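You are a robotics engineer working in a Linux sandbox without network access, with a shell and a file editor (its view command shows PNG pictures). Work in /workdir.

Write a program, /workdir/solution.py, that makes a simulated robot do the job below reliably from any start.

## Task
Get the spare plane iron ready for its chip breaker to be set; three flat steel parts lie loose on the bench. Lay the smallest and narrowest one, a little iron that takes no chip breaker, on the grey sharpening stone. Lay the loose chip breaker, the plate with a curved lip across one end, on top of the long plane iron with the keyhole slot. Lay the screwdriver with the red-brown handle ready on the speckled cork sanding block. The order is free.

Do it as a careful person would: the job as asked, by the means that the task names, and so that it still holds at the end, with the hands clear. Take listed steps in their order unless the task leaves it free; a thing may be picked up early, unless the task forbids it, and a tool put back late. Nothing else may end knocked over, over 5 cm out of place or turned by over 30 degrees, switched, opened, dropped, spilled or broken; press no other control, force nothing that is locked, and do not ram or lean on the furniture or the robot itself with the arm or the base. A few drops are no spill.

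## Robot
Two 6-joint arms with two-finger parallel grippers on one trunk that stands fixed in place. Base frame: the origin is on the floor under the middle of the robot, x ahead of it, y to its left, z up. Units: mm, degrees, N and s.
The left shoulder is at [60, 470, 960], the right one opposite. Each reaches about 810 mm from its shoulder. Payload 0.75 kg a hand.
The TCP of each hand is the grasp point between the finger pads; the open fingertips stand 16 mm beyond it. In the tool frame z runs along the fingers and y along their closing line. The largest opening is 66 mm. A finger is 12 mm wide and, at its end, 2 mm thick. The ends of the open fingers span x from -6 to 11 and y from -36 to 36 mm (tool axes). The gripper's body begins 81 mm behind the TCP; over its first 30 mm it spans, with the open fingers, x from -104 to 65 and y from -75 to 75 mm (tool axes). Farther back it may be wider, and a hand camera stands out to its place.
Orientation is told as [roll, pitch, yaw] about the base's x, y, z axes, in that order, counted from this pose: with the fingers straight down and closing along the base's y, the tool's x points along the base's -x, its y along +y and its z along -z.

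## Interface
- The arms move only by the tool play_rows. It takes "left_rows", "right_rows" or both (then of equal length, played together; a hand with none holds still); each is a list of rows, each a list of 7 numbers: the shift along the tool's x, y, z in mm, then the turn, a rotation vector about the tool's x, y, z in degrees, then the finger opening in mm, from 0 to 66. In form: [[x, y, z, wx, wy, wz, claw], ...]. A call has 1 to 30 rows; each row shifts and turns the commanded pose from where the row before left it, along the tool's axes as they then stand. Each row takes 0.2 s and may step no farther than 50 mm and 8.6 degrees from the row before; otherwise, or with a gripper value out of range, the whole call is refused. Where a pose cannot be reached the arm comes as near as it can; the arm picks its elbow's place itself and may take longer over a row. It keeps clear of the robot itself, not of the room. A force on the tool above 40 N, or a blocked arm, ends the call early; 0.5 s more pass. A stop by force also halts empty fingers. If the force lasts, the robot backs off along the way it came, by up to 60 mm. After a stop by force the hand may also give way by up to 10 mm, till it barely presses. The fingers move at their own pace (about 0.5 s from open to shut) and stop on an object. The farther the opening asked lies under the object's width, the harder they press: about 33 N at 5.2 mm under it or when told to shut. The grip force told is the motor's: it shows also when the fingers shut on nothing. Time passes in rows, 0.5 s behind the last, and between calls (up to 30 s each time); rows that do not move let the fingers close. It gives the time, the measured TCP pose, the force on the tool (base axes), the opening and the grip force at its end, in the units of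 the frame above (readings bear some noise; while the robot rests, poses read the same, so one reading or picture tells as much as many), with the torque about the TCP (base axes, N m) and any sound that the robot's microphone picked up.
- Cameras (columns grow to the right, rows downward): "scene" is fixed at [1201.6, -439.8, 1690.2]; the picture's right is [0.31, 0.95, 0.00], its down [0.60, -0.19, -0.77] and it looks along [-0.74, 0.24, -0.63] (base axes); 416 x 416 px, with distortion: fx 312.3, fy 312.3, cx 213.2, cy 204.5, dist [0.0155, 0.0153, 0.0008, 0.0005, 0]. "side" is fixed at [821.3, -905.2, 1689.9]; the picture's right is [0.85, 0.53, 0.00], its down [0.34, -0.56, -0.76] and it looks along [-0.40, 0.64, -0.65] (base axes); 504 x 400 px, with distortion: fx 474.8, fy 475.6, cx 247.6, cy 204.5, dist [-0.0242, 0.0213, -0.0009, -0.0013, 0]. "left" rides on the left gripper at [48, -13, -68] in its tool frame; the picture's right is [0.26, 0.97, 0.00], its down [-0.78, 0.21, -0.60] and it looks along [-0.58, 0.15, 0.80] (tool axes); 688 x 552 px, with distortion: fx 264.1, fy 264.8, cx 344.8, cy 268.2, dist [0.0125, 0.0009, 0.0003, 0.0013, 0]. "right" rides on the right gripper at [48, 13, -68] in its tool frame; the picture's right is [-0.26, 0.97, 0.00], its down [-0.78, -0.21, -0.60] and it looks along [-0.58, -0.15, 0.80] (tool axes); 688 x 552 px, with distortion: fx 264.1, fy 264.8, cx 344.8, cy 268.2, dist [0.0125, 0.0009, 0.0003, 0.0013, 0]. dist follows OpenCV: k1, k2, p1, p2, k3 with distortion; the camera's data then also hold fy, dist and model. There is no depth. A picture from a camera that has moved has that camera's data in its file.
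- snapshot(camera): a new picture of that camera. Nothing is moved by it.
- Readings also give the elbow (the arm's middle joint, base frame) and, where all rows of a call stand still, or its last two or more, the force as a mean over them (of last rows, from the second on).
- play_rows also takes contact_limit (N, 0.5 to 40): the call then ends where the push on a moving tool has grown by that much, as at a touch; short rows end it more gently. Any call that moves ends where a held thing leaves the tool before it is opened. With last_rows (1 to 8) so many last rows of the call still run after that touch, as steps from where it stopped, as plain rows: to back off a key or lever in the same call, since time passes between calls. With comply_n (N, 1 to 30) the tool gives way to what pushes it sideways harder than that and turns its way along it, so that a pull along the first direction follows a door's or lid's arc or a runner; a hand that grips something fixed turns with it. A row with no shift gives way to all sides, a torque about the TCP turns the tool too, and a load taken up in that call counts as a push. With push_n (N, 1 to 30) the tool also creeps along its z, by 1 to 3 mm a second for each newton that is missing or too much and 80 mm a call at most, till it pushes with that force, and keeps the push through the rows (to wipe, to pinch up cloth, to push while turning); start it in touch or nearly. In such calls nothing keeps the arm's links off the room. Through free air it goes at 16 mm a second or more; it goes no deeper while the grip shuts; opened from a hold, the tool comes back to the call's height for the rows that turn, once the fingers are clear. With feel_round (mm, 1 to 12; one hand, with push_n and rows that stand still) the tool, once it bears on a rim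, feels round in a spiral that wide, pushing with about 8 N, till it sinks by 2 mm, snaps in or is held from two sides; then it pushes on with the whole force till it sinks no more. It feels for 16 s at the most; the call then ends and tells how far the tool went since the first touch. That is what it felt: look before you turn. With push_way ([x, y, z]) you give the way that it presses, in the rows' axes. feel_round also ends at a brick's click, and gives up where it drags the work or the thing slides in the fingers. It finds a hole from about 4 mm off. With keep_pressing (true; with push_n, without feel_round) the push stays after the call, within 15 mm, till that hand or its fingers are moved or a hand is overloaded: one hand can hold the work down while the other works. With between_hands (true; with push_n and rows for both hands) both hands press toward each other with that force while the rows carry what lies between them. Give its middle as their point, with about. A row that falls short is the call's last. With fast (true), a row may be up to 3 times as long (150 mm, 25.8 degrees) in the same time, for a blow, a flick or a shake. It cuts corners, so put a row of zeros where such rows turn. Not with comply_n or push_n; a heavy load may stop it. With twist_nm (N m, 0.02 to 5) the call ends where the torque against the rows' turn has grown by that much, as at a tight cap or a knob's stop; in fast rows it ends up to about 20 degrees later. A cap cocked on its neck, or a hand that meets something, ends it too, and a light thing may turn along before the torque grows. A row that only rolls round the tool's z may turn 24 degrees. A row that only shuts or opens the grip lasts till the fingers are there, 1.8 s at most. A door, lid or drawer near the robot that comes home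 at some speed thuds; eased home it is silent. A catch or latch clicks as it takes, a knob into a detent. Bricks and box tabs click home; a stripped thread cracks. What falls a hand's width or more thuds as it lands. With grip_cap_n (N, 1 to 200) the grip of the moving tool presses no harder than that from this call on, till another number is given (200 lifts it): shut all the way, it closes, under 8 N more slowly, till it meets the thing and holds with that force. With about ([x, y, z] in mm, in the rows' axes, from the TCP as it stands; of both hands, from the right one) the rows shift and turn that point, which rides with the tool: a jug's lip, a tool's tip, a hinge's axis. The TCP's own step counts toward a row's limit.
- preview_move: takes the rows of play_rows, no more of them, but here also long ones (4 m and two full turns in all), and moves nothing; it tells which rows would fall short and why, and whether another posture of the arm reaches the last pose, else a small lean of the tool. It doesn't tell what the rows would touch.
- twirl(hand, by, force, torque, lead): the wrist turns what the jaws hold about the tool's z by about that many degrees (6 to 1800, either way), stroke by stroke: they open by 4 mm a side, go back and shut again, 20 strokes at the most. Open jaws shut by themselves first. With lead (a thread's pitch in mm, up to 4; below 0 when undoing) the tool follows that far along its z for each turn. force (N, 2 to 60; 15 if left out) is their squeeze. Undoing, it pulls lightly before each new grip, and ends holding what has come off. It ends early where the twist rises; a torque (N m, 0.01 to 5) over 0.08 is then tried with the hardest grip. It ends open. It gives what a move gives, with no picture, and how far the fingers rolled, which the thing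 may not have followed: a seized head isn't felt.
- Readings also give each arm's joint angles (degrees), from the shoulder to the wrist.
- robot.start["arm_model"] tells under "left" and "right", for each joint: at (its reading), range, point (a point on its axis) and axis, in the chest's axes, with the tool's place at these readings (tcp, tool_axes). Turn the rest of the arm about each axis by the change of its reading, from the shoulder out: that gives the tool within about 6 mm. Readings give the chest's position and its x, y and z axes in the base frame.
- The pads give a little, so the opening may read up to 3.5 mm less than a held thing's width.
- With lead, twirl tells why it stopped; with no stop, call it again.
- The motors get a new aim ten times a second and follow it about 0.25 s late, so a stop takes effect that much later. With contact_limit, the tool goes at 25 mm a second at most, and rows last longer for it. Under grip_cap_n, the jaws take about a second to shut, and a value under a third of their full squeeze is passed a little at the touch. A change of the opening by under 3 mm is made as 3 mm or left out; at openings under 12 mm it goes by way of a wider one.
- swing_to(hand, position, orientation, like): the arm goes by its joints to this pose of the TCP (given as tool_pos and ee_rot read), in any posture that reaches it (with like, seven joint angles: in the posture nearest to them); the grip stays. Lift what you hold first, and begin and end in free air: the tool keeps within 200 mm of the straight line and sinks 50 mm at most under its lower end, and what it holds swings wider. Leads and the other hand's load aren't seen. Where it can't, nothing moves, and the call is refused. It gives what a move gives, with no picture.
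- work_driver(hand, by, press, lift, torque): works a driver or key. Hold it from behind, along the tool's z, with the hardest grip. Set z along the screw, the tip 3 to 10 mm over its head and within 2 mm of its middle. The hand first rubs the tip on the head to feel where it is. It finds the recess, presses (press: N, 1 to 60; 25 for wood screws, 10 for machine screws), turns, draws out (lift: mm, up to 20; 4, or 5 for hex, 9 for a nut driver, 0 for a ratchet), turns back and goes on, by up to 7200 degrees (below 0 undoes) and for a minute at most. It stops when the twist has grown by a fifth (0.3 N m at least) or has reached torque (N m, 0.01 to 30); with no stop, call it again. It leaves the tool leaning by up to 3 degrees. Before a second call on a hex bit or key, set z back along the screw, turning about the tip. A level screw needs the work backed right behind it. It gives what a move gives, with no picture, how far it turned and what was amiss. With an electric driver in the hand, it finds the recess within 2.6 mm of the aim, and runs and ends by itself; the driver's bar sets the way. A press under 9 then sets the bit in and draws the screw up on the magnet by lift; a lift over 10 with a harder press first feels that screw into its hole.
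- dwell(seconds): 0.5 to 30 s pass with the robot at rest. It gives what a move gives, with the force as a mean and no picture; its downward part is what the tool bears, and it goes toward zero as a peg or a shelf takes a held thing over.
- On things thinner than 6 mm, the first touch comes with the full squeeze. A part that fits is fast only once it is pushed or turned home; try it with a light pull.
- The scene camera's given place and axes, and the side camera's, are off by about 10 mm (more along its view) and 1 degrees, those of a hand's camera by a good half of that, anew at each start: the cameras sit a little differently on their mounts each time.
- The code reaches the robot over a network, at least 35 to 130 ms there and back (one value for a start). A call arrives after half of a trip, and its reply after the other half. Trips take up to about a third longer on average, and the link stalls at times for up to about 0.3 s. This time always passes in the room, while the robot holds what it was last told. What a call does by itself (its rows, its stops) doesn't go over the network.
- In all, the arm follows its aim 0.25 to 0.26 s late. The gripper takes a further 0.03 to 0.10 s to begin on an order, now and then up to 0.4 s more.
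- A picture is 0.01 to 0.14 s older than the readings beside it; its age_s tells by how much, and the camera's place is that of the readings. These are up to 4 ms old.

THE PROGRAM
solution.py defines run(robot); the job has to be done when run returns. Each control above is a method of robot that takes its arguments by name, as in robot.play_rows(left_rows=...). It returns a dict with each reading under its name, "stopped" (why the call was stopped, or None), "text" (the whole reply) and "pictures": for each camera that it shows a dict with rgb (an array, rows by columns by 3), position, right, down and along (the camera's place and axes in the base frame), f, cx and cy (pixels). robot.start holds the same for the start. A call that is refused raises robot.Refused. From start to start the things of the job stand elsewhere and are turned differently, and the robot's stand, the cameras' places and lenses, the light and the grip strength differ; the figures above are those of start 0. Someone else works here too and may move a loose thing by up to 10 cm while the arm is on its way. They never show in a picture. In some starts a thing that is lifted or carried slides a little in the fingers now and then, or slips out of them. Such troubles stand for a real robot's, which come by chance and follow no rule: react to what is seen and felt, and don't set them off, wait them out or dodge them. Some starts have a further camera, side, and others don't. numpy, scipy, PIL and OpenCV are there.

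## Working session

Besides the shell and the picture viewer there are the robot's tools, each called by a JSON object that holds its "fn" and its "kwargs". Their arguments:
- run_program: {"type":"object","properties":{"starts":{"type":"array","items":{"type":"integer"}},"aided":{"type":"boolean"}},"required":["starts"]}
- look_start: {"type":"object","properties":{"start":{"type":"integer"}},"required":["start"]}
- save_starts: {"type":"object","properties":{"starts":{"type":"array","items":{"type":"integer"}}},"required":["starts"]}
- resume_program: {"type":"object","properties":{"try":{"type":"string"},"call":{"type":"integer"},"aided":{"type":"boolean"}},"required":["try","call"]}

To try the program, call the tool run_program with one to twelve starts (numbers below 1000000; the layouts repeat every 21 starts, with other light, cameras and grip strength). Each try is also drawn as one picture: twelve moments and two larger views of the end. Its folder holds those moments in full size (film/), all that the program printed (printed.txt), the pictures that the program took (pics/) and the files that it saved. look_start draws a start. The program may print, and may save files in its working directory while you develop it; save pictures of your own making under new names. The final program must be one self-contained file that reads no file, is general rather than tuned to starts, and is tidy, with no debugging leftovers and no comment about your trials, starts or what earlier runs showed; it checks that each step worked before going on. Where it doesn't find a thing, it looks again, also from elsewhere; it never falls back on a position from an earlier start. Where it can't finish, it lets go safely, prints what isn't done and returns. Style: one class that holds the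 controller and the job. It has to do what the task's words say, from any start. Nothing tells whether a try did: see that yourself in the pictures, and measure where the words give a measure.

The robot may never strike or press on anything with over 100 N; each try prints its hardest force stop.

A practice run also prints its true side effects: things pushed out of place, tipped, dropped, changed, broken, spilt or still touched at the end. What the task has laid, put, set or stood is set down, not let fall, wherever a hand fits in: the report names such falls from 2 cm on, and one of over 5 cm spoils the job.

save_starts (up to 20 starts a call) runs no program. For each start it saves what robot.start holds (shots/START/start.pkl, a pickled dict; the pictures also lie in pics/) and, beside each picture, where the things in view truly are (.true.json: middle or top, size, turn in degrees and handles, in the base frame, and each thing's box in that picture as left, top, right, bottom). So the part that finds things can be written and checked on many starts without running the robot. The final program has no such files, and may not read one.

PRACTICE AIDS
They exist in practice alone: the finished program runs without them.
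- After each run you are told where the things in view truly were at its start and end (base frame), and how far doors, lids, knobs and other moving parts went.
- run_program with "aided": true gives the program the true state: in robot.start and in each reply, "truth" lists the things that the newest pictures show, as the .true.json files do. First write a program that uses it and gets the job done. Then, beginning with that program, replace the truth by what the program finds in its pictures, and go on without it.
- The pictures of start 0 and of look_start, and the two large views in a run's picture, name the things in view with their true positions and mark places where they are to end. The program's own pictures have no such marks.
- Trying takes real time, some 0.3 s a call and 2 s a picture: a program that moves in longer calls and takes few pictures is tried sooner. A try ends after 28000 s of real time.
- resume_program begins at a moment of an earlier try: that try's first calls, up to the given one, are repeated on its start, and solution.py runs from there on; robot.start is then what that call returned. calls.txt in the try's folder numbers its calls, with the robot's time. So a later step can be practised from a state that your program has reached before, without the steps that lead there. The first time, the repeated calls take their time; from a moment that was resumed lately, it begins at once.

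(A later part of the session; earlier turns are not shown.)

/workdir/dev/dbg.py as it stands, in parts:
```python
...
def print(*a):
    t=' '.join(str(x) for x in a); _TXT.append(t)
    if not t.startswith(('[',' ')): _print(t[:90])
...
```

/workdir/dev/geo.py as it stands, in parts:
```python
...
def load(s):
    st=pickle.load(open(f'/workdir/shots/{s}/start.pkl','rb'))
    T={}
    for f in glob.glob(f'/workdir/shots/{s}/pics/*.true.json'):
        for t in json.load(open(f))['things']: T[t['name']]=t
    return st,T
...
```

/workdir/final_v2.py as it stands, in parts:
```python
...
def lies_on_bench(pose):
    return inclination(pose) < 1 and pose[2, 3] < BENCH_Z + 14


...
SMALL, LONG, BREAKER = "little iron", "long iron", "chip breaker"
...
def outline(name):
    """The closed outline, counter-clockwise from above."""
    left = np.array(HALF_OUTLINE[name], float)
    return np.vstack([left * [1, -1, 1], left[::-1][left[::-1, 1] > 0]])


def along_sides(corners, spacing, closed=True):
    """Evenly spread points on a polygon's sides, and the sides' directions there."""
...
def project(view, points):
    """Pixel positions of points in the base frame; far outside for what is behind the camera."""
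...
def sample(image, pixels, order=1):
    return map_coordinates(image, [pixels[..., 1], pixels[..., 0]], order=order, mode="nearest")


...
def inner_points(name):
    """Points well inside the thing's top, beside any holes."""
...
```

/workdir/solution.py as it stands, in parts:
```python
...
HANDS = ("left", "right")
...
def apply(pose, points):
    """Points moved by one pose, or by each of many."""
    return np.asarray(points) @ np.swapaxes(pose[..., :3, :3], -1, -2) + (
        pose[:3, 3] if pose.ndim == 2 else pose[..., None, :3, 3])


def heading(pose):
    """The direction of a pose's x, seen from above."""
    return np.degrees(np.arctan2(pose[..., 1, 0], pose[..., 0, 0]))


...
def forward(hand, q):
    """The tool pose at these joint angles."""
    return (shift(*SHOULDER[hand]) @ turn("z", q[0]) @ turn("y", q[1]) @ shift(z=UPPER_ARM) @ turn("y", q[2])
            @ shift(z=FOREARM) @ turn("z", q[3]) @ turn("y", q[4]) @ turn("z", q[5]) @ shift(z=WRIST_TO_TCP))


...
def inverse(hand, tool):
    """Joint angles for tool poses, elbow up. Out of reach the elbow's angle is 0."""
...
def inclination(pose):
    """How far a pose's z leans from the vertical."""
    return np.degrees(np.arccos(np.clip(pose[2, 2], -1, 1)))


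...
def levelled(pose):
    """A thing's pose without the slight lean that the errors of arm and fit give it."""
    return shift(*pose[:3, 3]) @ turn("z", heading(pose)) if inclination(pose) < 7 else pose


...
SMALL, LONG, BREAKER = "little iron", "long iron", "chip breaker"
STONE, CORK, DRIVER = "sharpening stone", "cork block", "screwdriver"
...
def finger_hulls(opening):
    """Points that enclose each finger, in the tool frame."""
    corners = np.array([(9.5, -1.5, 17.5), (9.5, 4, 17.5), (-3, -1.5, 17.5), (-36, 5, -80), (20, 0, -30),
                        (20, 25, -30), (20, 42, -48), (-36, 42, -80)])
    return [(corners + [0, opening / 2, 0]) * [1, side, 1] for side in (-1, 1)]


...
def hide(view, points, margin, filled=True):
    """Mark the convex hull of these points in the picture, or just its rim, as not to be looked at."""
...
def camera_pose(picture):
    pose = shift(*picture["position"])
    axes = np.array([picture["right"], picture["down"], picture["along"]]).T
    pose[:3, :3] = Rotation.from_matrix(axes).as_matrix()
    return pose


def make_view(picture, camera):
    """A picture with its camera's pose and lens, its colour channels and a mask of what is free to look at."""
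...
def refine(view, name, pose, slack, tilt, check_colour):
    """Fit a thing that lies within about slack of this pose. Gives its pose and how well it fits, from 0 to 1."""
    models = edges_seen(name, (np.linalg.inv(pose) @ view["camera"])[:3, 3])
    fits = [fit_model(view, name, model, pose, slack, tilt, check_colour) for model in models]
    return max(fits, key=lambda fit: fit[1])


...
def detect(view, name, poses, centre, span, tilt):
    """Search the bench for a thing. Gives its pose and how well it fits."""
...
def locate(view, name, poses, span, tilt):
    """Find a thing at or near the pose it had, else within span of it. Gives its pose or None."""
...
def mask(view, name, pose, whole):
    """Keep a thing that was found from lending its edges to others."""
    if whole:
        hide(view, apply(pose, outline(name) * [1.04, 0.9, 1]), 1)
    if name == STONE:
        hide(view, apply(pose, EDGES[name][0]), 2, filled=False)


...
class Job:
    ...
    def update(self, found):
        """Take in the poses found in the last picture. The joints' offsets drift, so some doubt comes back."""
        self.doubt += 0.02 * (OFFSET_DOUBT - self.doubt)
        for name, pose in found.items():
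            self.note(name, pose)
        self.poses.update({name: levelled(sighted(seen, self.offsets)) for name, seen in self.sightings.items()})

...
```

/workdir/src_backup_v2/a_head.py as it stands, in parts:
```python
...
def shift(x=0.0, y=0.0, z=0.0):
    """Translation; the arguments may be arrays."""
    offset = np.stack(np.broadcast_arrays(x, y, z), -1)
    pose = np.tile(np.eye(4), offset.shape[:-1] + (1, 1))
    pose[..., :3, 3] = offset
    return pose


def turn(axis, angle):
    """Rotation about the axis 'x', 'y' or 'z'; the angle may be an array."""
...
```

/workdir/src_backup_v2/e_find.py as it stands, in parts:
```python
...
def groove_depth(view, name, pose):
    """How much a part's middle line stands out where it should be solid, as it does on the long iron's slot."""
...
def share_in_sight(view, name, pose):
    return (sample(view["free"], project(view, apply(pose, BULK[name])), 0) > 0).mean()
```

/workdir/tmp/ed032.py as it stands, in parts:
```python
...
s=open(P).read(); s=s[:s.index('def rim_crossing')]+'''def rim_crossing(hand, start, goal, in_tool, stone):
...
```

View /workdir/tmp/m2011b.png

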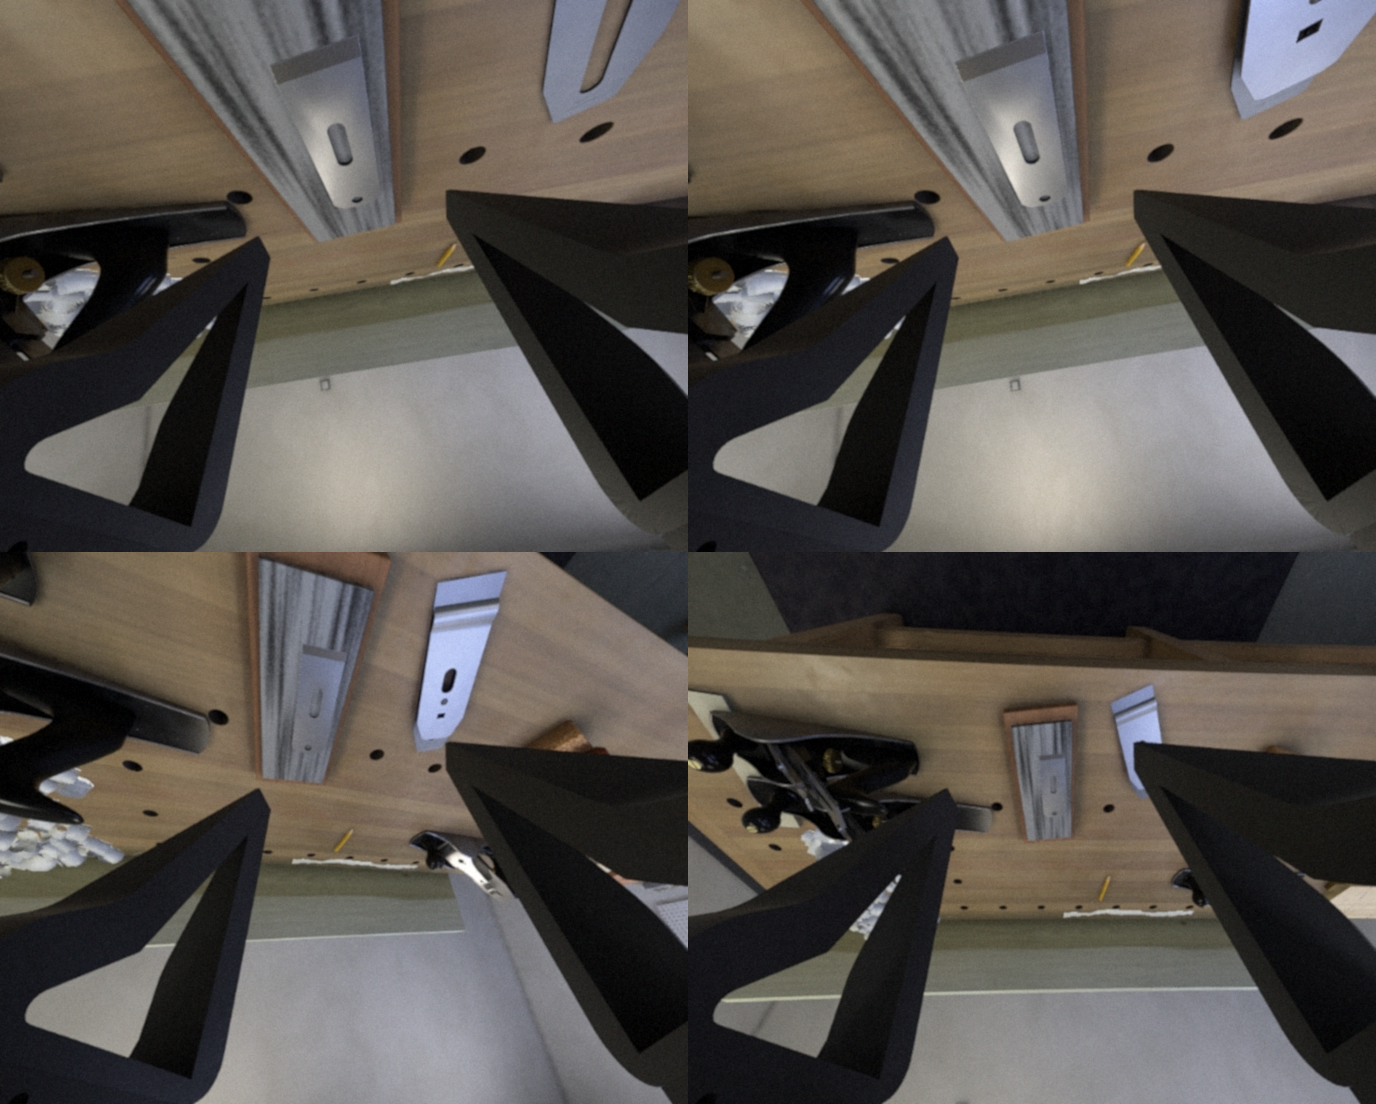

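```bash
cd /workdir && sed -n 515,560p solution.py; cat > dev/t48.py <<'E'
import sys,json,pickle,importlib.util
sys.dont_write_bytecode=True
import numpy as np
from PIL import Image
np.set_printoptions(precision=1,suppress=True,linewidth=200)
spec=importlib.util.spec_from_file_location('S',sys.argv[1] if len(sys.argv)>1 else '/workdir/final_v2.py'); S=importlib.util.module_from_spec(spec); spec.loader.exec_module(S)
globals().update({k:v for k,v in vars(S).items() if not k.startswith('__')})
D='/workdir/runs/035_start2011/pics/'
def pic(n):
    p=json.load(open(D+n+'.json')); p['rgb']=np.array(Image.open(D+n+'.png').convert('RGB')); return p
L=pickle.load(open('/workdir/runs/036_start2011/log.pkl','rb'))['views']
mount={r['hand']:np.linalg.inv(r['view']['tool'])@r['view']['camera'] for r in L}
given={}
for h in HANDS:
    r=[r for r in L if r['hand']==h][0]
    import glob
    f=sorted(glob.glob('/workdir/runs/036_start2011/pics/*_%s.json'%h))[1]
    given[h]=np.linalg.inv(forward(h,r['q_read']))@camera_pose(json.load(open(f)))
off={'left':np.array([0.3,-0.2,-0.3,-0.5,0.5,3.9]),'right':np.array([0,-0.4,0.7,1.1,-2.8,-3.4])}
def view(n,opening=66):
    p=pic(n); h=n.split('_')[1]; q=inverse(h,camera_pose(p)@np.linalg.inv(given[h])); T=forward(h,q+off[h])
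    v=dict(make_view(p,T@mount[h]),tool=T)
    for hull in finger_hulls(opening): hide(v,apply(T,hull),3)
    return v
last=L[-1]['before']
poses=dict(last)
if __name__=='__main__':
    for k,p in poses.items(): print(k,p[:3,3],heading(p))
    for n in('036_right','175_right','177_right','179_right'):
        v=view(n); st=locate(v,STONE,poses,120,2); P=dict(poses)
        if st is not None: P[STONE]=levelled(st); mask(v,STONE,st,False)
        p=poses[SMALL]
        for s in(5,10,18):
            r=refine(v,SMALL,p,s,2,False); print(n,s,r[0][:3,3],heading(r[0]),'%.2f'%r[1])
        r=detect(v,SMALL,P,p[:2,3],(130,130),2); print(n,'detect',None if r[0] is None else (r[0][:3,3],heading(r[0])),'%.2f'%r[1])
    for n in('183_left','212_left','218_left','228_left','234_left','244_left'):
        for masked in(1,0):
            v=view(n); P=dict(poses)
            for k in(CORK,DRIVER) if masked else ():
                f=locate(v,k,P,120,2); print('   ',k,None if f is None else f[:3,3])
                if f is not None: P[k]=levelled(f); mask(v,k,f,k==DRIVER)
            r=detect(v,SMALL,P,(510,130),(290,430),2); print(n,masked,'detect',None if r[0] is None else (r[0][:3,3],heading(r[0]),inclination(r[0])),'%.2f'%r[1])
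E
python3 dev/t48.py; grep -n "_FIT" solution.py | head -3
```

```text
# ---------------------------------------------------------------- seeing

# The share of edge points that has to fit: where a thing is expected on another or on the bench, anywhere else,
# and to end a search.
FAINT_FIT, FAIR_FIT, GOOD_FIT, SURE_FIT = 0.62, 0.68, 0.78, 0.9
NUDGES = [step_pose(0.01 * unit) for unit in np.eye(6)]


def arc(x, radius, start, end, z):
    angles = np.radians(np.linspace(start, end, 7))
    return [(x + radius * np.cos(a), radius * np.sin(a), z) for a in angles]


def slot(x0, x1, radius, z):
    return arc(x1, radius, 90, -90, z) + arc(x0, radius, -90, -270, z)


def on_breaker(points):
    return [(x, y, 9 + x * np.tan(np.radians(BREAKER_SLOPE))) for x, y, _ in points]


# Holes run clockwise, so that the material is always on an edge's left.
HOLES = {
    SMALL: [slot(-18.9, 2.7, 4.4, 3), arc(45.7, 4.0, 360, 51, 3)],
    LONG: [arc(63.9, 5.3, 90, -90, 2) + arc(-52.8, 9.2, -35, -325, 2)],
    BREAKER: [on_breaker(slot(-9.0, 2.5, 5.6, 0)),
              on_breaker([(31.2, 3.6, 0), (36.2, 3.6, 0), (36.2, -3.6, 0), (31.2, -3.6, 0)])],
}
SOLID_X = {SMALL: [*range(-44, -26, 3), *range(12, 38, 3)], BREAKER: [*range(-44, -17, 3), *range(42, 58, 3)]}


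def edge_model(name):
    """Points on a thing's edges, and the edges' directions there. Round parts have no fixed edges and are left out."""
    loops = [along_sides(outline(name), 3.0)] + [along_sides(hole, 2.8) for hole in HOLES.get(name, [])]
    points, directions = (np.vstack(column) for column in zip(*loops))
    keep = {DRIVER: points[:, 0] < -28, BREAKER: points[:, 0] > -46}.get(name, slice(None))
    return points[keep], directions[keep]


def driver_model(on_edge):
    """The edges of the screwdriver's blade and points on its oval handle, as it lies flat or on its narrow side."""
    x, angle = (a.ravel() for a in np.meshgrid(np.r_[1:66:4, 67:74:2], np.radians(np.arange(0, 360, 10))))
    radius, axis = (np.interp(x, *np.array(HALF_OUTLINE[DRIVER]).T[[0, i]]) for i in (1, 2))
    width, height = (0.82, 1.0) if on_edge else (1.0, 0.82)
    handle = np.c_[x, width * radius * np.cos(angle), axis + height * radius * np.sin(angle)]
cork block [552.  166.1 878.1] 166.92004255973288
screwdriver [565.7 166.  909.5] 165.81105831087208
chip breaker [515.  -92.4 881.5] 6.697936508618901
little iron [ 559.4 -157.2  906.2] 7.90717225321043
sharpening stone [ 564.4 -164.2  879.2] 8.653387981184657
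long iron [521.9 -93.3 880.5] 4.569552523532865
036_right 5 [ 557.9 -153.1  903.9] 7.599770889333857 0.77
036_right 10 [ 557.9 -153.1  903.8] 7.589360329448585 0.77
036_right 18 [ 557.9 -153.1  903.8] 7.588066021135553 0.77
036_right detect (array([ 557.9, -153.1,  903.8]), np.float64(7.596438192610992)) 0.77
175_right 5 [ 558.3 -152.6  904.3] 7.758818247050004 0.78
175_right 10 [ 558.4 -152.6  904.2] 7.746826072710303 0.78
175_right 18 [ 558.4 -152.6  904.2] 7.743272032988923 0.78
175_right detect (array([ 558.3, -152.6,  904.3]), np.float64(7.7570285795627845)) 0.78
177_right 5 [ 557.6 -153.3  906. ] 7.698304808945946 0.56
177_right 10 [ 557.8 -153.2  905.7] 7.62288830065139 0.56
177_right 18 [ 561.2 -153.4  912.2] 8.679675475046798 0.45
177_right detect (array([ 557.3, -153.3,  906.4]), np.float64(7.77318710037149)) 0.57
179_right 5 [ 557.6 -153.9  906.6] 7.9231754282468865 0.53
179_right 10 [ 556.8 -154.1  907.6] 8.201092898323141 0.56
179_right 18 [ 556.1 -154.2  908.7] 8.276562854008922 0.56
179_right detect (array([ 561.1, -153.4,  911. ]), np.float64(8.743216826755146)) 0.44
    cork block [552.5 170.6 879.3]
    screwdriver [566.9 173.2 908.8]
183_left 1 detect (array([557.9, 183.1, 906.3]), np.float64(-12.885241642302644), np.float64(0.17920406996100868)) 0.87
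183_left 0 detect (array([ 377.1, -193.1,  879.8]), np.float64(98.48272837909678), np.float64(0.08983937950274244)) 0.44
    cork block [552.9 162.4 878.6]
    screwdriver [568.5 169.4 904.1]
212_left 1 detect (array([508.6, -33.6, 878.3]), np.float64(23.21872859177403), np.float64(0.597813725696482)) 0.38
212_left 0 detect (array([508.6, -33.6, 878.3]), np.float64(23.21872859177403), np.float64(0.597813725696482)) 0.38
    cork block [553.3 162.4 878.1]
    screwdriver [568.9 169.6 904.7]
218_left 1 detect (array([491.8, -41.4, 876.4]), np.float64(25.07454402215514), np.float64(1.1194565659848645)) 0.42
218_left 0 detect (array([491.8, -41.4, 876.4]), np.float64(25.07454402215514), np.float64(1.1194565659848645)) 0.42
    cork block [556.3 170.  879.3]
    screwdriver [567.8 178.3 911.4]
228_left 1 detect None 0.00
228_left 0 detect None 0.00
    cork block [558.9 163.3 875. ]
    screwdriver [560.6 175.2 914.8]
234_left 1 detect (array([ 678.9, -185.1,  881.6]), np.float64(99.53769143442888), np.float64(0.305665700967375)) 0.52
234_left 0 detect (array([ 678.9, -185.1,  881.6]), np.float64(99.53769143442888), np.float64(0.305665700967375)) 0.52
    cork block [556.2 164.6 878.3]
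    screwdriver [569.1 173.3 909.6]
244_left 1 detect (array([ 679.9, -187.5,  881.4]), np.float64(-80.67289653780774), np.float64(0.2681612164796723)) 0.55
244_left 0 detect (array([ 679.9, -187.5,  881.4]), np.float64(-80.67289653780774), np.float64(0.2681612164796723)) 0.55
520:FAINT_FIT, FAIR_FIT, GOOD_FIT, SURE_FIT = 0.62, 0.68, 0.78, 0.9
798:    if slack > 5 or quality < SURE_FIT:  # a sure fit just where it was expected needs no other proof
858:        if best[1] > SURE_FIT:
```

```bash
cd /workdir && cat > dev/t49.py <<'E'
exec(open('/workdir/dev/t48.py').read().split("if __name__")[0])
rng=np.random.default_rng(0)
for n in('036_right','175_right','177_right','179_right','251_right','258_right','260_right','262_right'):
    v=view(n); p=shift(558,-153,905)@turn('z',7.7)
    st=locate(v,STONE,poses,120,2); P=dict(poses)
    if st is not None: P[STONE]=levelled(st); mask(v,STONE,st,False)
    f,q=refine(v,SMALL,p,5,2,False)
    print(n,st is not None,f[:3,3],'%.2f'%q,'groove %.3f'%groove_depth(v,SMALL,f))
    out=[]
    for i in range(12):
        P[SMALL]=f@shift(*rng.normal(0,2,3))@turn('z',rng.normal(0,1)); P[SMALL]=levelled(P[SMALL])
        out.append(refine(v,SMALL,P[SMALL],5,1.5,False)[1])
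    print('    ',np.round(np.array(out)*100))
E
python3 dev/t49.py
```

```text
036_right True [ 557.9 -153.1  903.8] 0.77 groove 0.024
     [77. 77. 77. 77. 77. 77. 77. 77. 77. 77. 77. 77.]
175_right True [ 558.3 -152.6  904.2] 0.78 groove 0.014
     [78. 78. 78. 78. 77. 78. 78. 78. 78. 78. 78. 78.]
177_right True [ 558.  -153.1  905.3] 0.56 groove 0.018
     [54. 56. 56. 56. 58. 46. 58. 56. 58. 56. 54. 56.]
179_right True [ 558.1 -153.8  905.8] 0.53 groove 0.013
     [53. 53. 53. 54. 53. 46. 45. 54. 53. 56. 51. 53.]
251_right True [ 559.1 -153.1  906.2] 0.58 groove 0.019
     [60. 62. 58. 59. 63. 63. 62. 60. 64. 58. 58. 35.]
258_right True [ 558.1 -152.8  904.2] 0.79 groove 0.022
     [79. 79. 79. 79. 79. 79. 79. 81. 79. 79. 79. 34.]
260_right True [ 559.1 -153.1  904.3] 0.81 groove 0.011
     [81. 81. 81. 81. 81. 81. 81. 81. 81. 81. 81. 81.]
262_right False [ 557.1 -152.3  904.3] 0.83 groove 0.018
     [37. 82. 81. 82. 37. 83. 82. 81. 83. 81. 83. 53.]
```

```bash
cd /workdir && cat > dev/t50.py <<'E'
exec(open('/workdir/dev/t48.py').read().split("if __name__")[0])
import glob
for f in sorted(glob.glob(D+'*t.png')):
    n=f.split('/')[-1][:-4]
    if not 36<=int(n[:3])<=175: continue
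    v=view(n); P=dict(poses); P[SMALL]=shift(558,-153,905)@turn('z',7.7)
    sh=share_in_sight(v,SMALL,P[SMALL])
    if sh<0.25: continue
    st=locate(v,STONE,P,120,2)
    if st is not None: P[STONE]=levelled(st); mask(v,STONE,st,False)
    f=locate(v,SMALL,P,120*(sh>0.6),2)
    print(n,'share %.2f'%sh,'dist %.0f'%np.linalg.norm(P[SMALL][:2,3]-v['tool'][:2,3]),st is not None,None if f is None else (f[:3,3],'%.0f %.0f'%(heading(f),inclination(f)),'%.2f'%refine(v,SMALL,f,3,2,False)[1]))
E
python3 dev/t50.py
```

```text
036_right share 1.00 dist 46 True (array([ 557.9, -153.1,  903.8]), '8 0', '0.77')
040_left share 1.00 dist 359 True (array([ 556. , -153.9,  906.7]), '8 1', '0.79')
044_left share 1.00 dist 342 False None
065_left share 0.78 dist 340 True (array([ 561.4, -158.3,  905.2]), '8 1', '0.80')
068_left share 1.00 dist 305 True (array([ 556.1, -155.2,  906.1]), '8 1', '0.80')
072_left share 1.00 dist 289 True None
074_left share 1.00 dist 290 False None
077_left share 1.00 dist 289 False None
079_left share 1.00 dist 289 False None
086_left share 0.50 dist 244 True (array([ 553.3, -146.8,  909.2]), '9 1', '0.92')
110_right share 0.30 dist 218 False (array([ 555.8, -150.6,  904.4]), '8 0', '0.75')
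118_right share 0.74 dist 138 False (array([ 557.1, -152.1,  904.1]), '8 0', '0.81')
146_right share 1.00 dist 176 True None
175_right share 1.00 dist 45 True (array([ 558.3, -152.6,  904.2]), '8 0', '0.77')
```

```bash
cd /workdir && df -h . | tail -1; grep -l "pics" dev/*.py | tr '\n' ' '; python3 - <<'E'
import pickle,glob
for f in sorted(glob.glob('/workdir/runs/*/log.pkl')):
    if int(f.split('/')[3][:3])<15: continue
    try: L=pickle.load(open(f,'rb'))
    except Exception as e: print(f,e); continue
    L=L['views'] if isinstance(L,dict) else L
    p=glob.glob(f[:-7]+'pics/*t.png')
    print(f.split('/')[3],len(L),sum('rgb' in r['view'] for r in L),len(p),end=' | ')
E
```

```text
/dev/vda        252G   14G   68G  17% /
dev/geo.py dev/pm.py dev/summ.py dev/t48.py 015_start16 39 39 41 | 015_start18 43 43 45 | 015_start19 30 30 32 | 015_start20 50 50 52 | 015_start24 69 69 71 | 015_start3 41 41 43 | 015_start33 37 37 39 | 015_start38 54 54 56 | 016_start39 178 178 180 | 016_start41 221 221 223 | 016_start50 56 56 58 | 016_start51 76 76 78 | 016_start53 104 104 106 | 016_start54 76 76 78 | 017_start10 26 26 28 | 017_start24 54 54 56 | 017_start39 57 57 59 | 017_start41 69 69 71 | 017_start53 56 56 58 | 018_start63 38 38 40 | 018_start71 38 38 40 | 018_start72 39 39 41 | 018_start74 132 132 134 | 018_start75 31 31 33 | 018_start80 61 61 63 | 019_start63 130 130 132 | 019_start72 77 77 79 | 019_start74 34 34 36 | 019_start80 87 87 89 | 020_start63 37 37 39 | 020_start72 87 87 89 | 020_start74 32 32 34 | 020_start80 38 38 40 | 021_start63 34 34 36 | 021_start72 28 28 30 | 021_start74 21 21 23 | 021_start84 37 37 39 | 021_start85 53 53 55 | 022_start100 34 34 36 | 022_start101 86 86 88 | 022_start105 34 34 36 | 022_start86 44 44 46 | 022_start92 30 30 32 | 022_start93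 67 67 69 | 022_start95 48 48 50 | 022_start96 25 25 27 | 023_start87 68 68 70 | 023_start88 81 81 83 | 023_start89 95 95 97 | 023_start90 41 41 43 | 023_start91 39 39 41 | 023_start94 34 34 36 | 024_start100 62 62 64 | 024_start92 57 57 59 | 024_start96 51 51 53 | 024_start97 47 47 49 | 024_start98 69 69 71 | 030_start1231 295 60 329 | 030_start1237 298 60 332 | 030_start1240 515 60 547 | 030_start217 287 60 321 | 030_start222 313 60 347 | 031_start10 58 58 60 | 031_start12 97 97 99 | 031_start1236 72 72 74 | 031_start16 20 20 22 | 031_start20 60 60 62 | 031_start223 41 41 43 | 031_start3 51 51 53 | 031_start9 53 53 55 | 032_start26 38 38 40 | 032_start28 54 54 56 | 032_start29 121 121 123 | 032_start32 49 49 51 | 032_start33 39 39 41 | 032_start41 35 35 37 | 033_start29 30 30 32 | 036_start2011 57 57 59 | 
```

```bash
cd /workdir && python3 - <<'E'
s=open('dev/t51.py').read()
s=s.replace("if not r['tag'].startswith('survey') or","if 'rgb' not in r['view'] or not r['tag'].startswith('survey') or")
s=s.replace("near in r['found']))","near in r['found'],p))")
s=s.replace("for o in out: print(*o,flush=True)","for o in out: print(*o[:-1],flush=True); ALL.append(o)")
s=s.replace("    N=0\n","    N=0; ALL=[]\n")
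s=s.replace(">=int(sys.argv[2])]",">=int(sys.argv[2]) and '/030_' not in f]")
s+="    pickle.dump(ALL,open(sys.argv[3],'wb'))\n"
open('dev/t51.py','w').write(s)
E
time timeout 3000 python3 dev/t51.py final_v2.py 18 tmp/fp_v2.pkl > tmp/fp_v2.txt; cat tmp/fp_v2.txt
```

```text
Still running in the background as job /tmp/bash_jobs.1000/83f04344436c (pid 11005).
```

```bash
cd /workdir && cat tmp/fp_v2.txt | cut -c1-110; cat > dev/t52.py <<'E'
"""Colour measures of raised steel parts: true finds against false ones."""
import sys; sys.argv=[sys.argv[0],'/workdir/final_v2.py']
exec(open('/workdir/dev/t51.py').read().split('def job')[0])
def feats(v,name,pose):
    points,directions=along_sides(outline(name),5.0); out=[]
    inside=project(v,apply(pose,inner_points(name))); inside=inside[sample(v['free'],inside,0)>0]
    if len(inside)<6: return [np.nan]*8+[len(inside)]
    for d in(9,45):
        a=project(v,apply(pose,points+d*np.cross(directions,[0,0,1]))); a=a[sample(v['free'],a,0)>0]
        out+=[np.median(sample(c,inside))-np.median(sample(c,a)) if len(a)>=6 else np.nan for c in v['channels']]
    g=np.hypot(*(sample(v['channels'][0],inside+e)-sample(v['channels'][0],inside-e) for e in 0.5*np.eye(2)))
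    return out+[np.median(g),v['f']/np.linalg.norm(pose[:3,3]-v['camera'][:3,3]),len(inside)]
FP=pickle.load(open('/workdir/tmp/fp_v2.pkl','rb'))
def job(f):
    L=pickle.load(open(f,'rb')); L=L['views'] if isinstance(L,dict) else L; out=[]; run=f.split('/')[3]
    for i,r in enumerate(L):
        if 'rgb' not in r['view']: continue
        for name in(SMALL,BREAKER):
            if name in r['found'] and not lies_on_bench(levelled(r['found'][name])):
                out.append((1,run,i,name,r['q'].get(name,0),feats(view(r),name,r['found'][name])))
        for o in FP:
            if o[0]==run and o[1]==i and o[2]!=DRIVER: out.append((0,run,i,o[2],o[3],feats(view(r),o[2],o[-1])))
    return out
fs=[f for f in sorted(glob.glob('/workdir/runs/*/log.pkl')) if int(f.split('/')[3][:3])>=18 and '/030_' not in f]
with Pool(2) as pool: A=sum(pool.map(job,fs),[])
pickle.dump(A,open('/workdir/tmp/feats.pkl','wb'))
np.set_printoptions(precision=3)
for name in(SMALL,BREAKER):
    T=np.array([a[5] for a in A if a[0] and a[3]==name]); print(name,len(T),'nan',np.isnan(T).sum(0))
    for pc in(0,1,5,50,95,99,100): print('  ',pc,np.nanpercentile(T,pc,axis=0))
for a in A:
    if not a[0]: print(a[1:5],np.array(a[5]))
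E
time python3 dev/t52.py
```

```text
019_start63 13 chip breaker 0.89 [ 463. -104.  879.] 1 long iron 47 True
019_start63 33 chip breaker 0.79 [ 459. -102.  879.] 1 long iron 47 True
019_start63 48 chip breaker 0.87 [ 460. -106.  874.] 1 long iron 47 True
019_start63 61 chip breaker 0.82 [ 458. -101.  879.] 2 long iron 47 True
019_start63 70 chip breaker 0.82 [ 459. -102.  880.] 2 long iron 47 True
019_start63 81 chip breaker 0.8 [ 461. -103.  879.] 2 long iron 47 True
019_start63 94 little iron 0.87 [ 641. -234.  904.] 41 sharpening stone 104 False
019_start63 98 chip breaker 0.78 [ 461. -102.  879.] 1 long iron 47 True
019_start63 113 little iron 0.81 [ 492. -239.  905.] 1 sharpening stone 50 False
019_start63 113 chip breaker 0.86 [ 460. -102.  879.] 2 long iron 46 True
019_start63 122 little iron 0.86 [ 646. -260.  896.] 38 sharpening stone 113 False
019_start63 126 chip breaker 0.79 [ 459. -102.  878.] 2 long iron 47 True
020_start63 13 chip breaker 0.94 [ 462. -103.  879.] 1 long iron 46 True
020_start63 27 chip breaker 0.79 [ 461. -105.  879.] 1 long iron 47 True
021_start63 13 chip breaker 0.89 [ 463. -105.  880.] 1 long iron 46 True
021_start63 15 chip breaker 0.81 [ 461. -107.  874.] 1 long iron 46 True
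021_start63 23 chip breaker 0.79 [ 461. -104.  879.] 1 long iron 46 True
021_start63 25 chip breaker 0.86 [ 463. -103.  878.] 1 long iron 47 True
021_start84 26 chip breaker 0.88 [ 461. -100.  879.] 1 long iron 47 True
021_start84 28 chip breaker 0.94 [459. -99. 880.] 1 long iron 46 True
021_start85 10 chip breaker 0.83 [ 429. -113.  892.] 2 long iron 80 False
021_start85 22 little iron 1.0 [491. -21. 885.] 1 long iron 66 True
023_start90 36 chip breaker 0.91 [ 510. -261.  898.] 21 sharpening stone 47 False
024_start100 52 little iron 0.89 [ 498. -224.  901.] 26 sharpening stone 86 False
024_start92 47 little iron 0.85 [ 614. -212.  894.] 22 sharpening stone 122 True
024_start96 24 little iron 0.81 [ 584. -235.  904.] 0 sharpening stone 48 True
024_start98 58 little iron 0.8 [ 583. -249.  911.] 0 sharpening stone 41 False
024_start98 58 chip breaker 0.94 [ 608. -286.  896.] 19 sharpening stone 82 False
032_start29 30 little iron 0.8 [426. -47. 881.] 0 long iron 34 True
032_start29 40 little iron 0.8 [ 460. -125.  909.] 0 sharpening stone 34 True
searches 1551 logs 54
little iron 475 nan [0 0 0 4 4 4 0 0 0]
   0 [-0.148 -0.664 -0.303 -0.244 -0.602 -0.282  0.002  0.458 12.   ]
   1 [-0.095 -0.651 -0.3   -0.211 -0.535 -0.201  0.004  0.548 13.74 ]
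   5 [-0.044 -0.531 -0.177 -0.149 -0.453 -0.176  0.005  0.639 22.   ]
   50 [ 0.225 -0.149 -0.039  0.197 -0.287 -0.115  0.009  1.638 44.   ]
   95 [ 0.588  0.044  0.015  0.765 -0.098 -0.019  0.015  2.988 44.   ]
   99 [ 0.752  0.068  0.021  1.029 -0.057 -0.01   0.025  3.276 44.   ]
   100 [ 1.252  0.134  0.063  1.361  0.036  0.005  0.25   3.865 44.   ]
chip breaker 1 nan [0 0 0 0 0 0 0 0 0]
   0 [ 0.322 -0.493 -0.169  1.208 -0.23  -0.039  0.006  0.557 43.   ]
   1 [ 0.322 -0.493 -0.169  1.208 -0.23  -0.039  0.006  0.557 43.   ]
   5 [ 0.322 -0.493 -0.169  1.208 -0.23  -0.039  0.006  0.557 43.   ]
   50 [ 0.322 -0.493 -0.169  1.208 -0.23  -0.039  0.006  0.557 43.   ]
   95 [ 0.322 -0.493 -0.169  1.208 -0.23  -0.039  0.006  0.557 43.   ]
   99 [ 0.322 -0.493 -0.169  1.208 -0.23  -0.039  0.006  0.557 43.   ]
   100 [ 0.322 -0.493 -0.169  1.208 -0.23  -0.039  0.006  0.557 43.   ]
('019_start63', 13, 'chip breaker', np.float64(0.89)) [ 0.464 -0.248 -0.098  1.076 -0.279 -0.108  0.005  0.553 33.   ]
('019_start63', 33, 'chip breaker', np.float64(0.79)) [ 0.452 -0.246 -0.099  1.04  -0.275 -0.113  0.005  0.556 34.   ]
('019_start63', 48, 'chip breaker', np.float64(0.87)) [ 0.459 -0.246 -0.099  1.03  -0.273 -0.113  0.005  0.55  35.   ]
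('019_start63', 61, 'chip breaker', np.float64(0.82)) [ 0.442 -0.246 -0.1    1.045 -0.278 -0.11   0.005  0.56  35.   ]
('019_start63', 70, 'chip breaker', np.float64(0.82)) [ 0.447 -0.245 -0.1    1.033 -0.283 -0.113  0.004  0.556 35.   ]
('019_start63', 81, 'chip breaker', np.float64(0.8)) [ 0.464 -0.243 -0.099  0.983 -0.281 -0.112  0.004  0.556 34.   ]
('019_start63', 94, 'little iron', np.float64(0.87)) [-0.032  0.031  0.017  0.095 -0.137 -0.041  0.062  0.495 44.   ]
('019_start63', 98, 'chip breaker', np.float64(0.78)) [ 0.451 -0.244 -0.1    1.001 -0.282 -0.11   0.004  0.557 35.   ]
('019_start63', 113, 'little iron', np.float64(0.81)) [-0.088  0.002 -0.     1.026  0.074 -0.027  0.066  0.467 18.   ]
('019_start63', 113, 'chip breaker', np.float64(0.86)) [ 0.451 -0.244 -0.099  1.017 -0.274 -0.112  0.005  0.556 34.   ]
('019_start63', 122, 'little iron', np.float64(0.86)) [ 0.034 -0.038 -0.008  0.098 -0.13  -0.061  0.078  0.473 28.   ]
('019_start63', 126, 'chip breaker', np.float64(0.79)) [ 0.449 -0.245 -0.1    1.028 -0.275 -0.113  0.005  0.559 34.   ]
('020_start63', 13, 'chip breaker', np.float64(0.94)) [ 0.458 -0.244 -0.097  1.117 -0.282 -0.112  0.005  0.556 33.   ]
('020_start63', 27, 'chip breaker', np.float64(0.79)) [ 0.479 -0.243 -0.099  1.054 -0.283 -0.113  0.004  0.552 34.   ]
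('021_start63', 13, 'chip breaker', np.float64(0.89)) [ 0.456 -0.241 -0.1    1.097 -0.278 -0.111  0.005  0.555 33.   ]
('021_start63', 15, 'chip breaker', np.float64(0.81)) [ 0.462 -0.241 -0.097  1.025 -0.283 -0.112  0.004  0.55  35.   ]
('021_start63', 23, 'chip breaker', np.float64(0.79)) [ 0.446 -0.242 -0.097  1.012 -0.27  -0.109  0.005  0.554 35.   ]
('021_start63', 25, 'chip breaker', np.float64(0.86)) [ 0.454 -0.242 -0.099  1.022 -0.271 -0.11   0.004  0.554 34.   ]
('021_start84', 26, 'chip breaker', np.float64(0.88)) [ 0.465 -0.242 -0.098  1.03  -0.267 -0.107  0.005  0.548 26.   ]
('021_start84', 28, 'chip breaker', np.float64(0.94)) [ 0.479 -0.248 -0.097  1.01  -0.271 -0.108  0.006  0.552 26.   ]
('021_start85', 10, 'chip breaker', np.float64(0.83)) [ 0.477 -0.25  -0.099  1.175 -0.318 -0.12   0.004  0.556 34.   ]
('021_start85', 22, 'little iron', np.float64(1.0)) [ 0.273 -0.337 -0.125  0.324 -0.328 -0.128  0.007  0.726 44.   ]
('023_start90', 36, 'chip breaker', np.float64(0.91)) [-0.003 -0.016 -0.001    nan    nan    nan  0.08   0.492 22.   ]
('024_start100', 52, 'little iron', np.float64(0.89)) [ 0.269  0.043  0.018 -0.236  0.046  0.025  0.029  0.519 25.   ]
('024_start92', 47, 'little iron', np.float64(0.85)) [ 0.07  -0.026 -0.011  0.184  0.065  0.015  0.115  0.445 40.   ]
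('024_start96', 24, 'little iron', np.float64(0.81)) [ 0.177 -0.048 -0.011  0.131 -0.393 -0.149  0.064  0.954 44.   ]
('024_start98', 58, 'little iron', np.float64(0.8)) [-0.073 -0.005 -0.007  0.961 -0.029 -0.064  0.041  0.525 36.   ]
('024_start98', 58, 'chip breaker', np.float64(0.94)) [-0.263 -0.191 -0.069 -0.268 -0.308 -0.119  0.404  0.482 33.   ]
('032_start29', 30, 'little iron', np.float64(0.8)) [ 0.376 -0.271 -0.112  0.403 -0.286 -0.119  0.012  0.614 42.   ]
('032_start29', 40, 'little iron', np.float64(0.8)) [ 0.313  0.001 -0.068  0.076 -0.279 -0.104  0.04   0.561 18.   ]
real	0m6.746s
user	0m7.184s
sys	0m3.093s
```

```bash
cd /workdir && python3 - <<'E'
import pickle,numpy as np
np.set_printoptions(precision=3,suppress=True,linewidth=200)
A=pickle.load(open('tmp/feats.pkl','rb'))
for a in A:
    f=np.array(a[5])
    if a[0] and not((f[4]<-0.03 or f[3]>0.3) and f[6]<0.025): print(a[1:4],'%.2f'%a[4],f)
E
cat > dev/t53.py <<'E'
exec(open('/workdir/dev/t48.py').read().split("if __name__")[0])
src=open('/workdir/dev/t52.py').read(); exec(src[src.index('def feats'):src.index('FP=')])
np.set_printoptions(precision=3)
v=view('183_left'); P=dict(poses)
for k in(CORK,DRIVER):
    f=locate(v,k,P,120,2); P[k]=levelled(f); mask(v,k,f,k==DRIVER)
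r=detect(v,SMALL,P,(510,130),(290,430),2); print(r[1],np.array(feats(v,SMALL,r[0])))
for n in('185_left','193_left','199_left','205_left','214_left','220_left'):
  for m in(0,1):
    v=view(n,66 if n[:3] in('185','214','220') else 45); P=dict(poses); P[SMALL]=levelled(r[0])
    for k in(CORK,DRIVER):
        f=locate(v,k,P,120,2)
        if f is not None and m: P[k]=levelled(f); mask(v,k,f,k==DRIVER)
    f=locate(v,SMALL,P,130,2); print(n,m,None if f is None else (f[:3,3],refine(v,SMALL,f,3,2,False)[1],np.array(feats(v,SMALL,f))))
for n in('036_right','175_right','177_right','179_right','251_right','258_right','260_right'):
    v=view(n); f,q=refine(v,SMALL,shift(558,-153,905)@turn('z',7.7),5,2,False); print(n,q,np.array(feats(v,SMALL,f)))
E
python3 dev/t53.py
```

```text
('018_start74', 123, 'little iron') 0.97 [ 0.088  0.014  0.006  0.806 -0.348 -0.155  0.034  0.564 44.   ]
('022_start101', 12, 'little iron') 0.80 [ 0.383 -0.395 -0.224    nan    nan    nan  0.031  0.473 22.   ]
('022_start101', 15, 'little iron') 0.82 [ 0.426 -0.393 -0.221    nan    nan    nan  0.03   0.485 22.   ]
('022_start93', 51, 'little iron') 0.83 [-0.069  0.035  0.006    nan    nan    nan  0.005  1.898 21.   ]
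('023_start87', 43, 'little iron') 0.91 [-0.037  0.008  0.003  0.792 -0.508 -0.281  0.031  0.554 37.   ]
('023_start87', 58, 'little iron') 0.88 [ 0.166  0.134  0.063 -0.037 -0.014 -0.011  0.25   0.458 27.   ]
('024_start96', 26, 'little iron') 0.80 [-0.002  0.014  0.003    nan    nan    nan  0.014  1.414 22.   ]
('033_start29', 17, 'little iron') 0.94 [ 0.455 -0.223 -0.121  0.236  0.001  0.001  0.007  2.438 44.   ]
0.8694444444444445 [ 0.183  0.042  0.023  0.063  0.111  0.069  0.05   0.679 18.   ]
185_left 0 None
185_left 1 (array([556.492, 180.167, 903.562]), np.float64(0.6911764705882353), array([-0.084,  0.161,  0.088, -0.171,  0.139,  0.078,  0.053,  1.497, 22.   ]))
193_left 0 None
193_left 1 None
199_left 0 None
199_left 1 None
205_left 0 None
205_left 1 (array([551.526, 180.52 , 905.293]), np.float64(0.6446886446886446), array([ 0.083,  0.131,  0.085,  0.016,  0.111,  0.083,  0.043,  2.273, 10.   ]))
214_left 0 None
214_left 1 None
220_left 0 None
220_left 1 None
036_right 0.7682416267942584 [ 0.34   0.02   0.014  0.228 -0.335 -0.134  0.011  1.604 44.   ]
175_right 0.7813995215311005 [ 0.322  0.022  0.009  0.239 -0.339 -0.133  0.011  1.607 44.   ]
177_right 0.5625 [ 0.255 -0.075 -0.012  0.254 -0.469 -0.167  0.01   0.964 44.   ]
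179_right 0.5284090909090908 [ 0.245 -0.024  0.     0.27  -0.411 -0.159  0.011  0.675 44.   ]
251_right 0.5849282296650717 [ 0.258 -0.068 -0.013  0.165 -0.462 -0.168  0.008  0.779 44.   ]
258_right 0.7860411899313502 [ 0.393  0.047  0.008  0.374 -0.328 -0.137  0.031  0.72  29.   ]
260_right 0.8074162679425837 [ 0.282 -0.001  0.003  0.199 -0.354 -0.136  0.01   1.583 44.   ]
```

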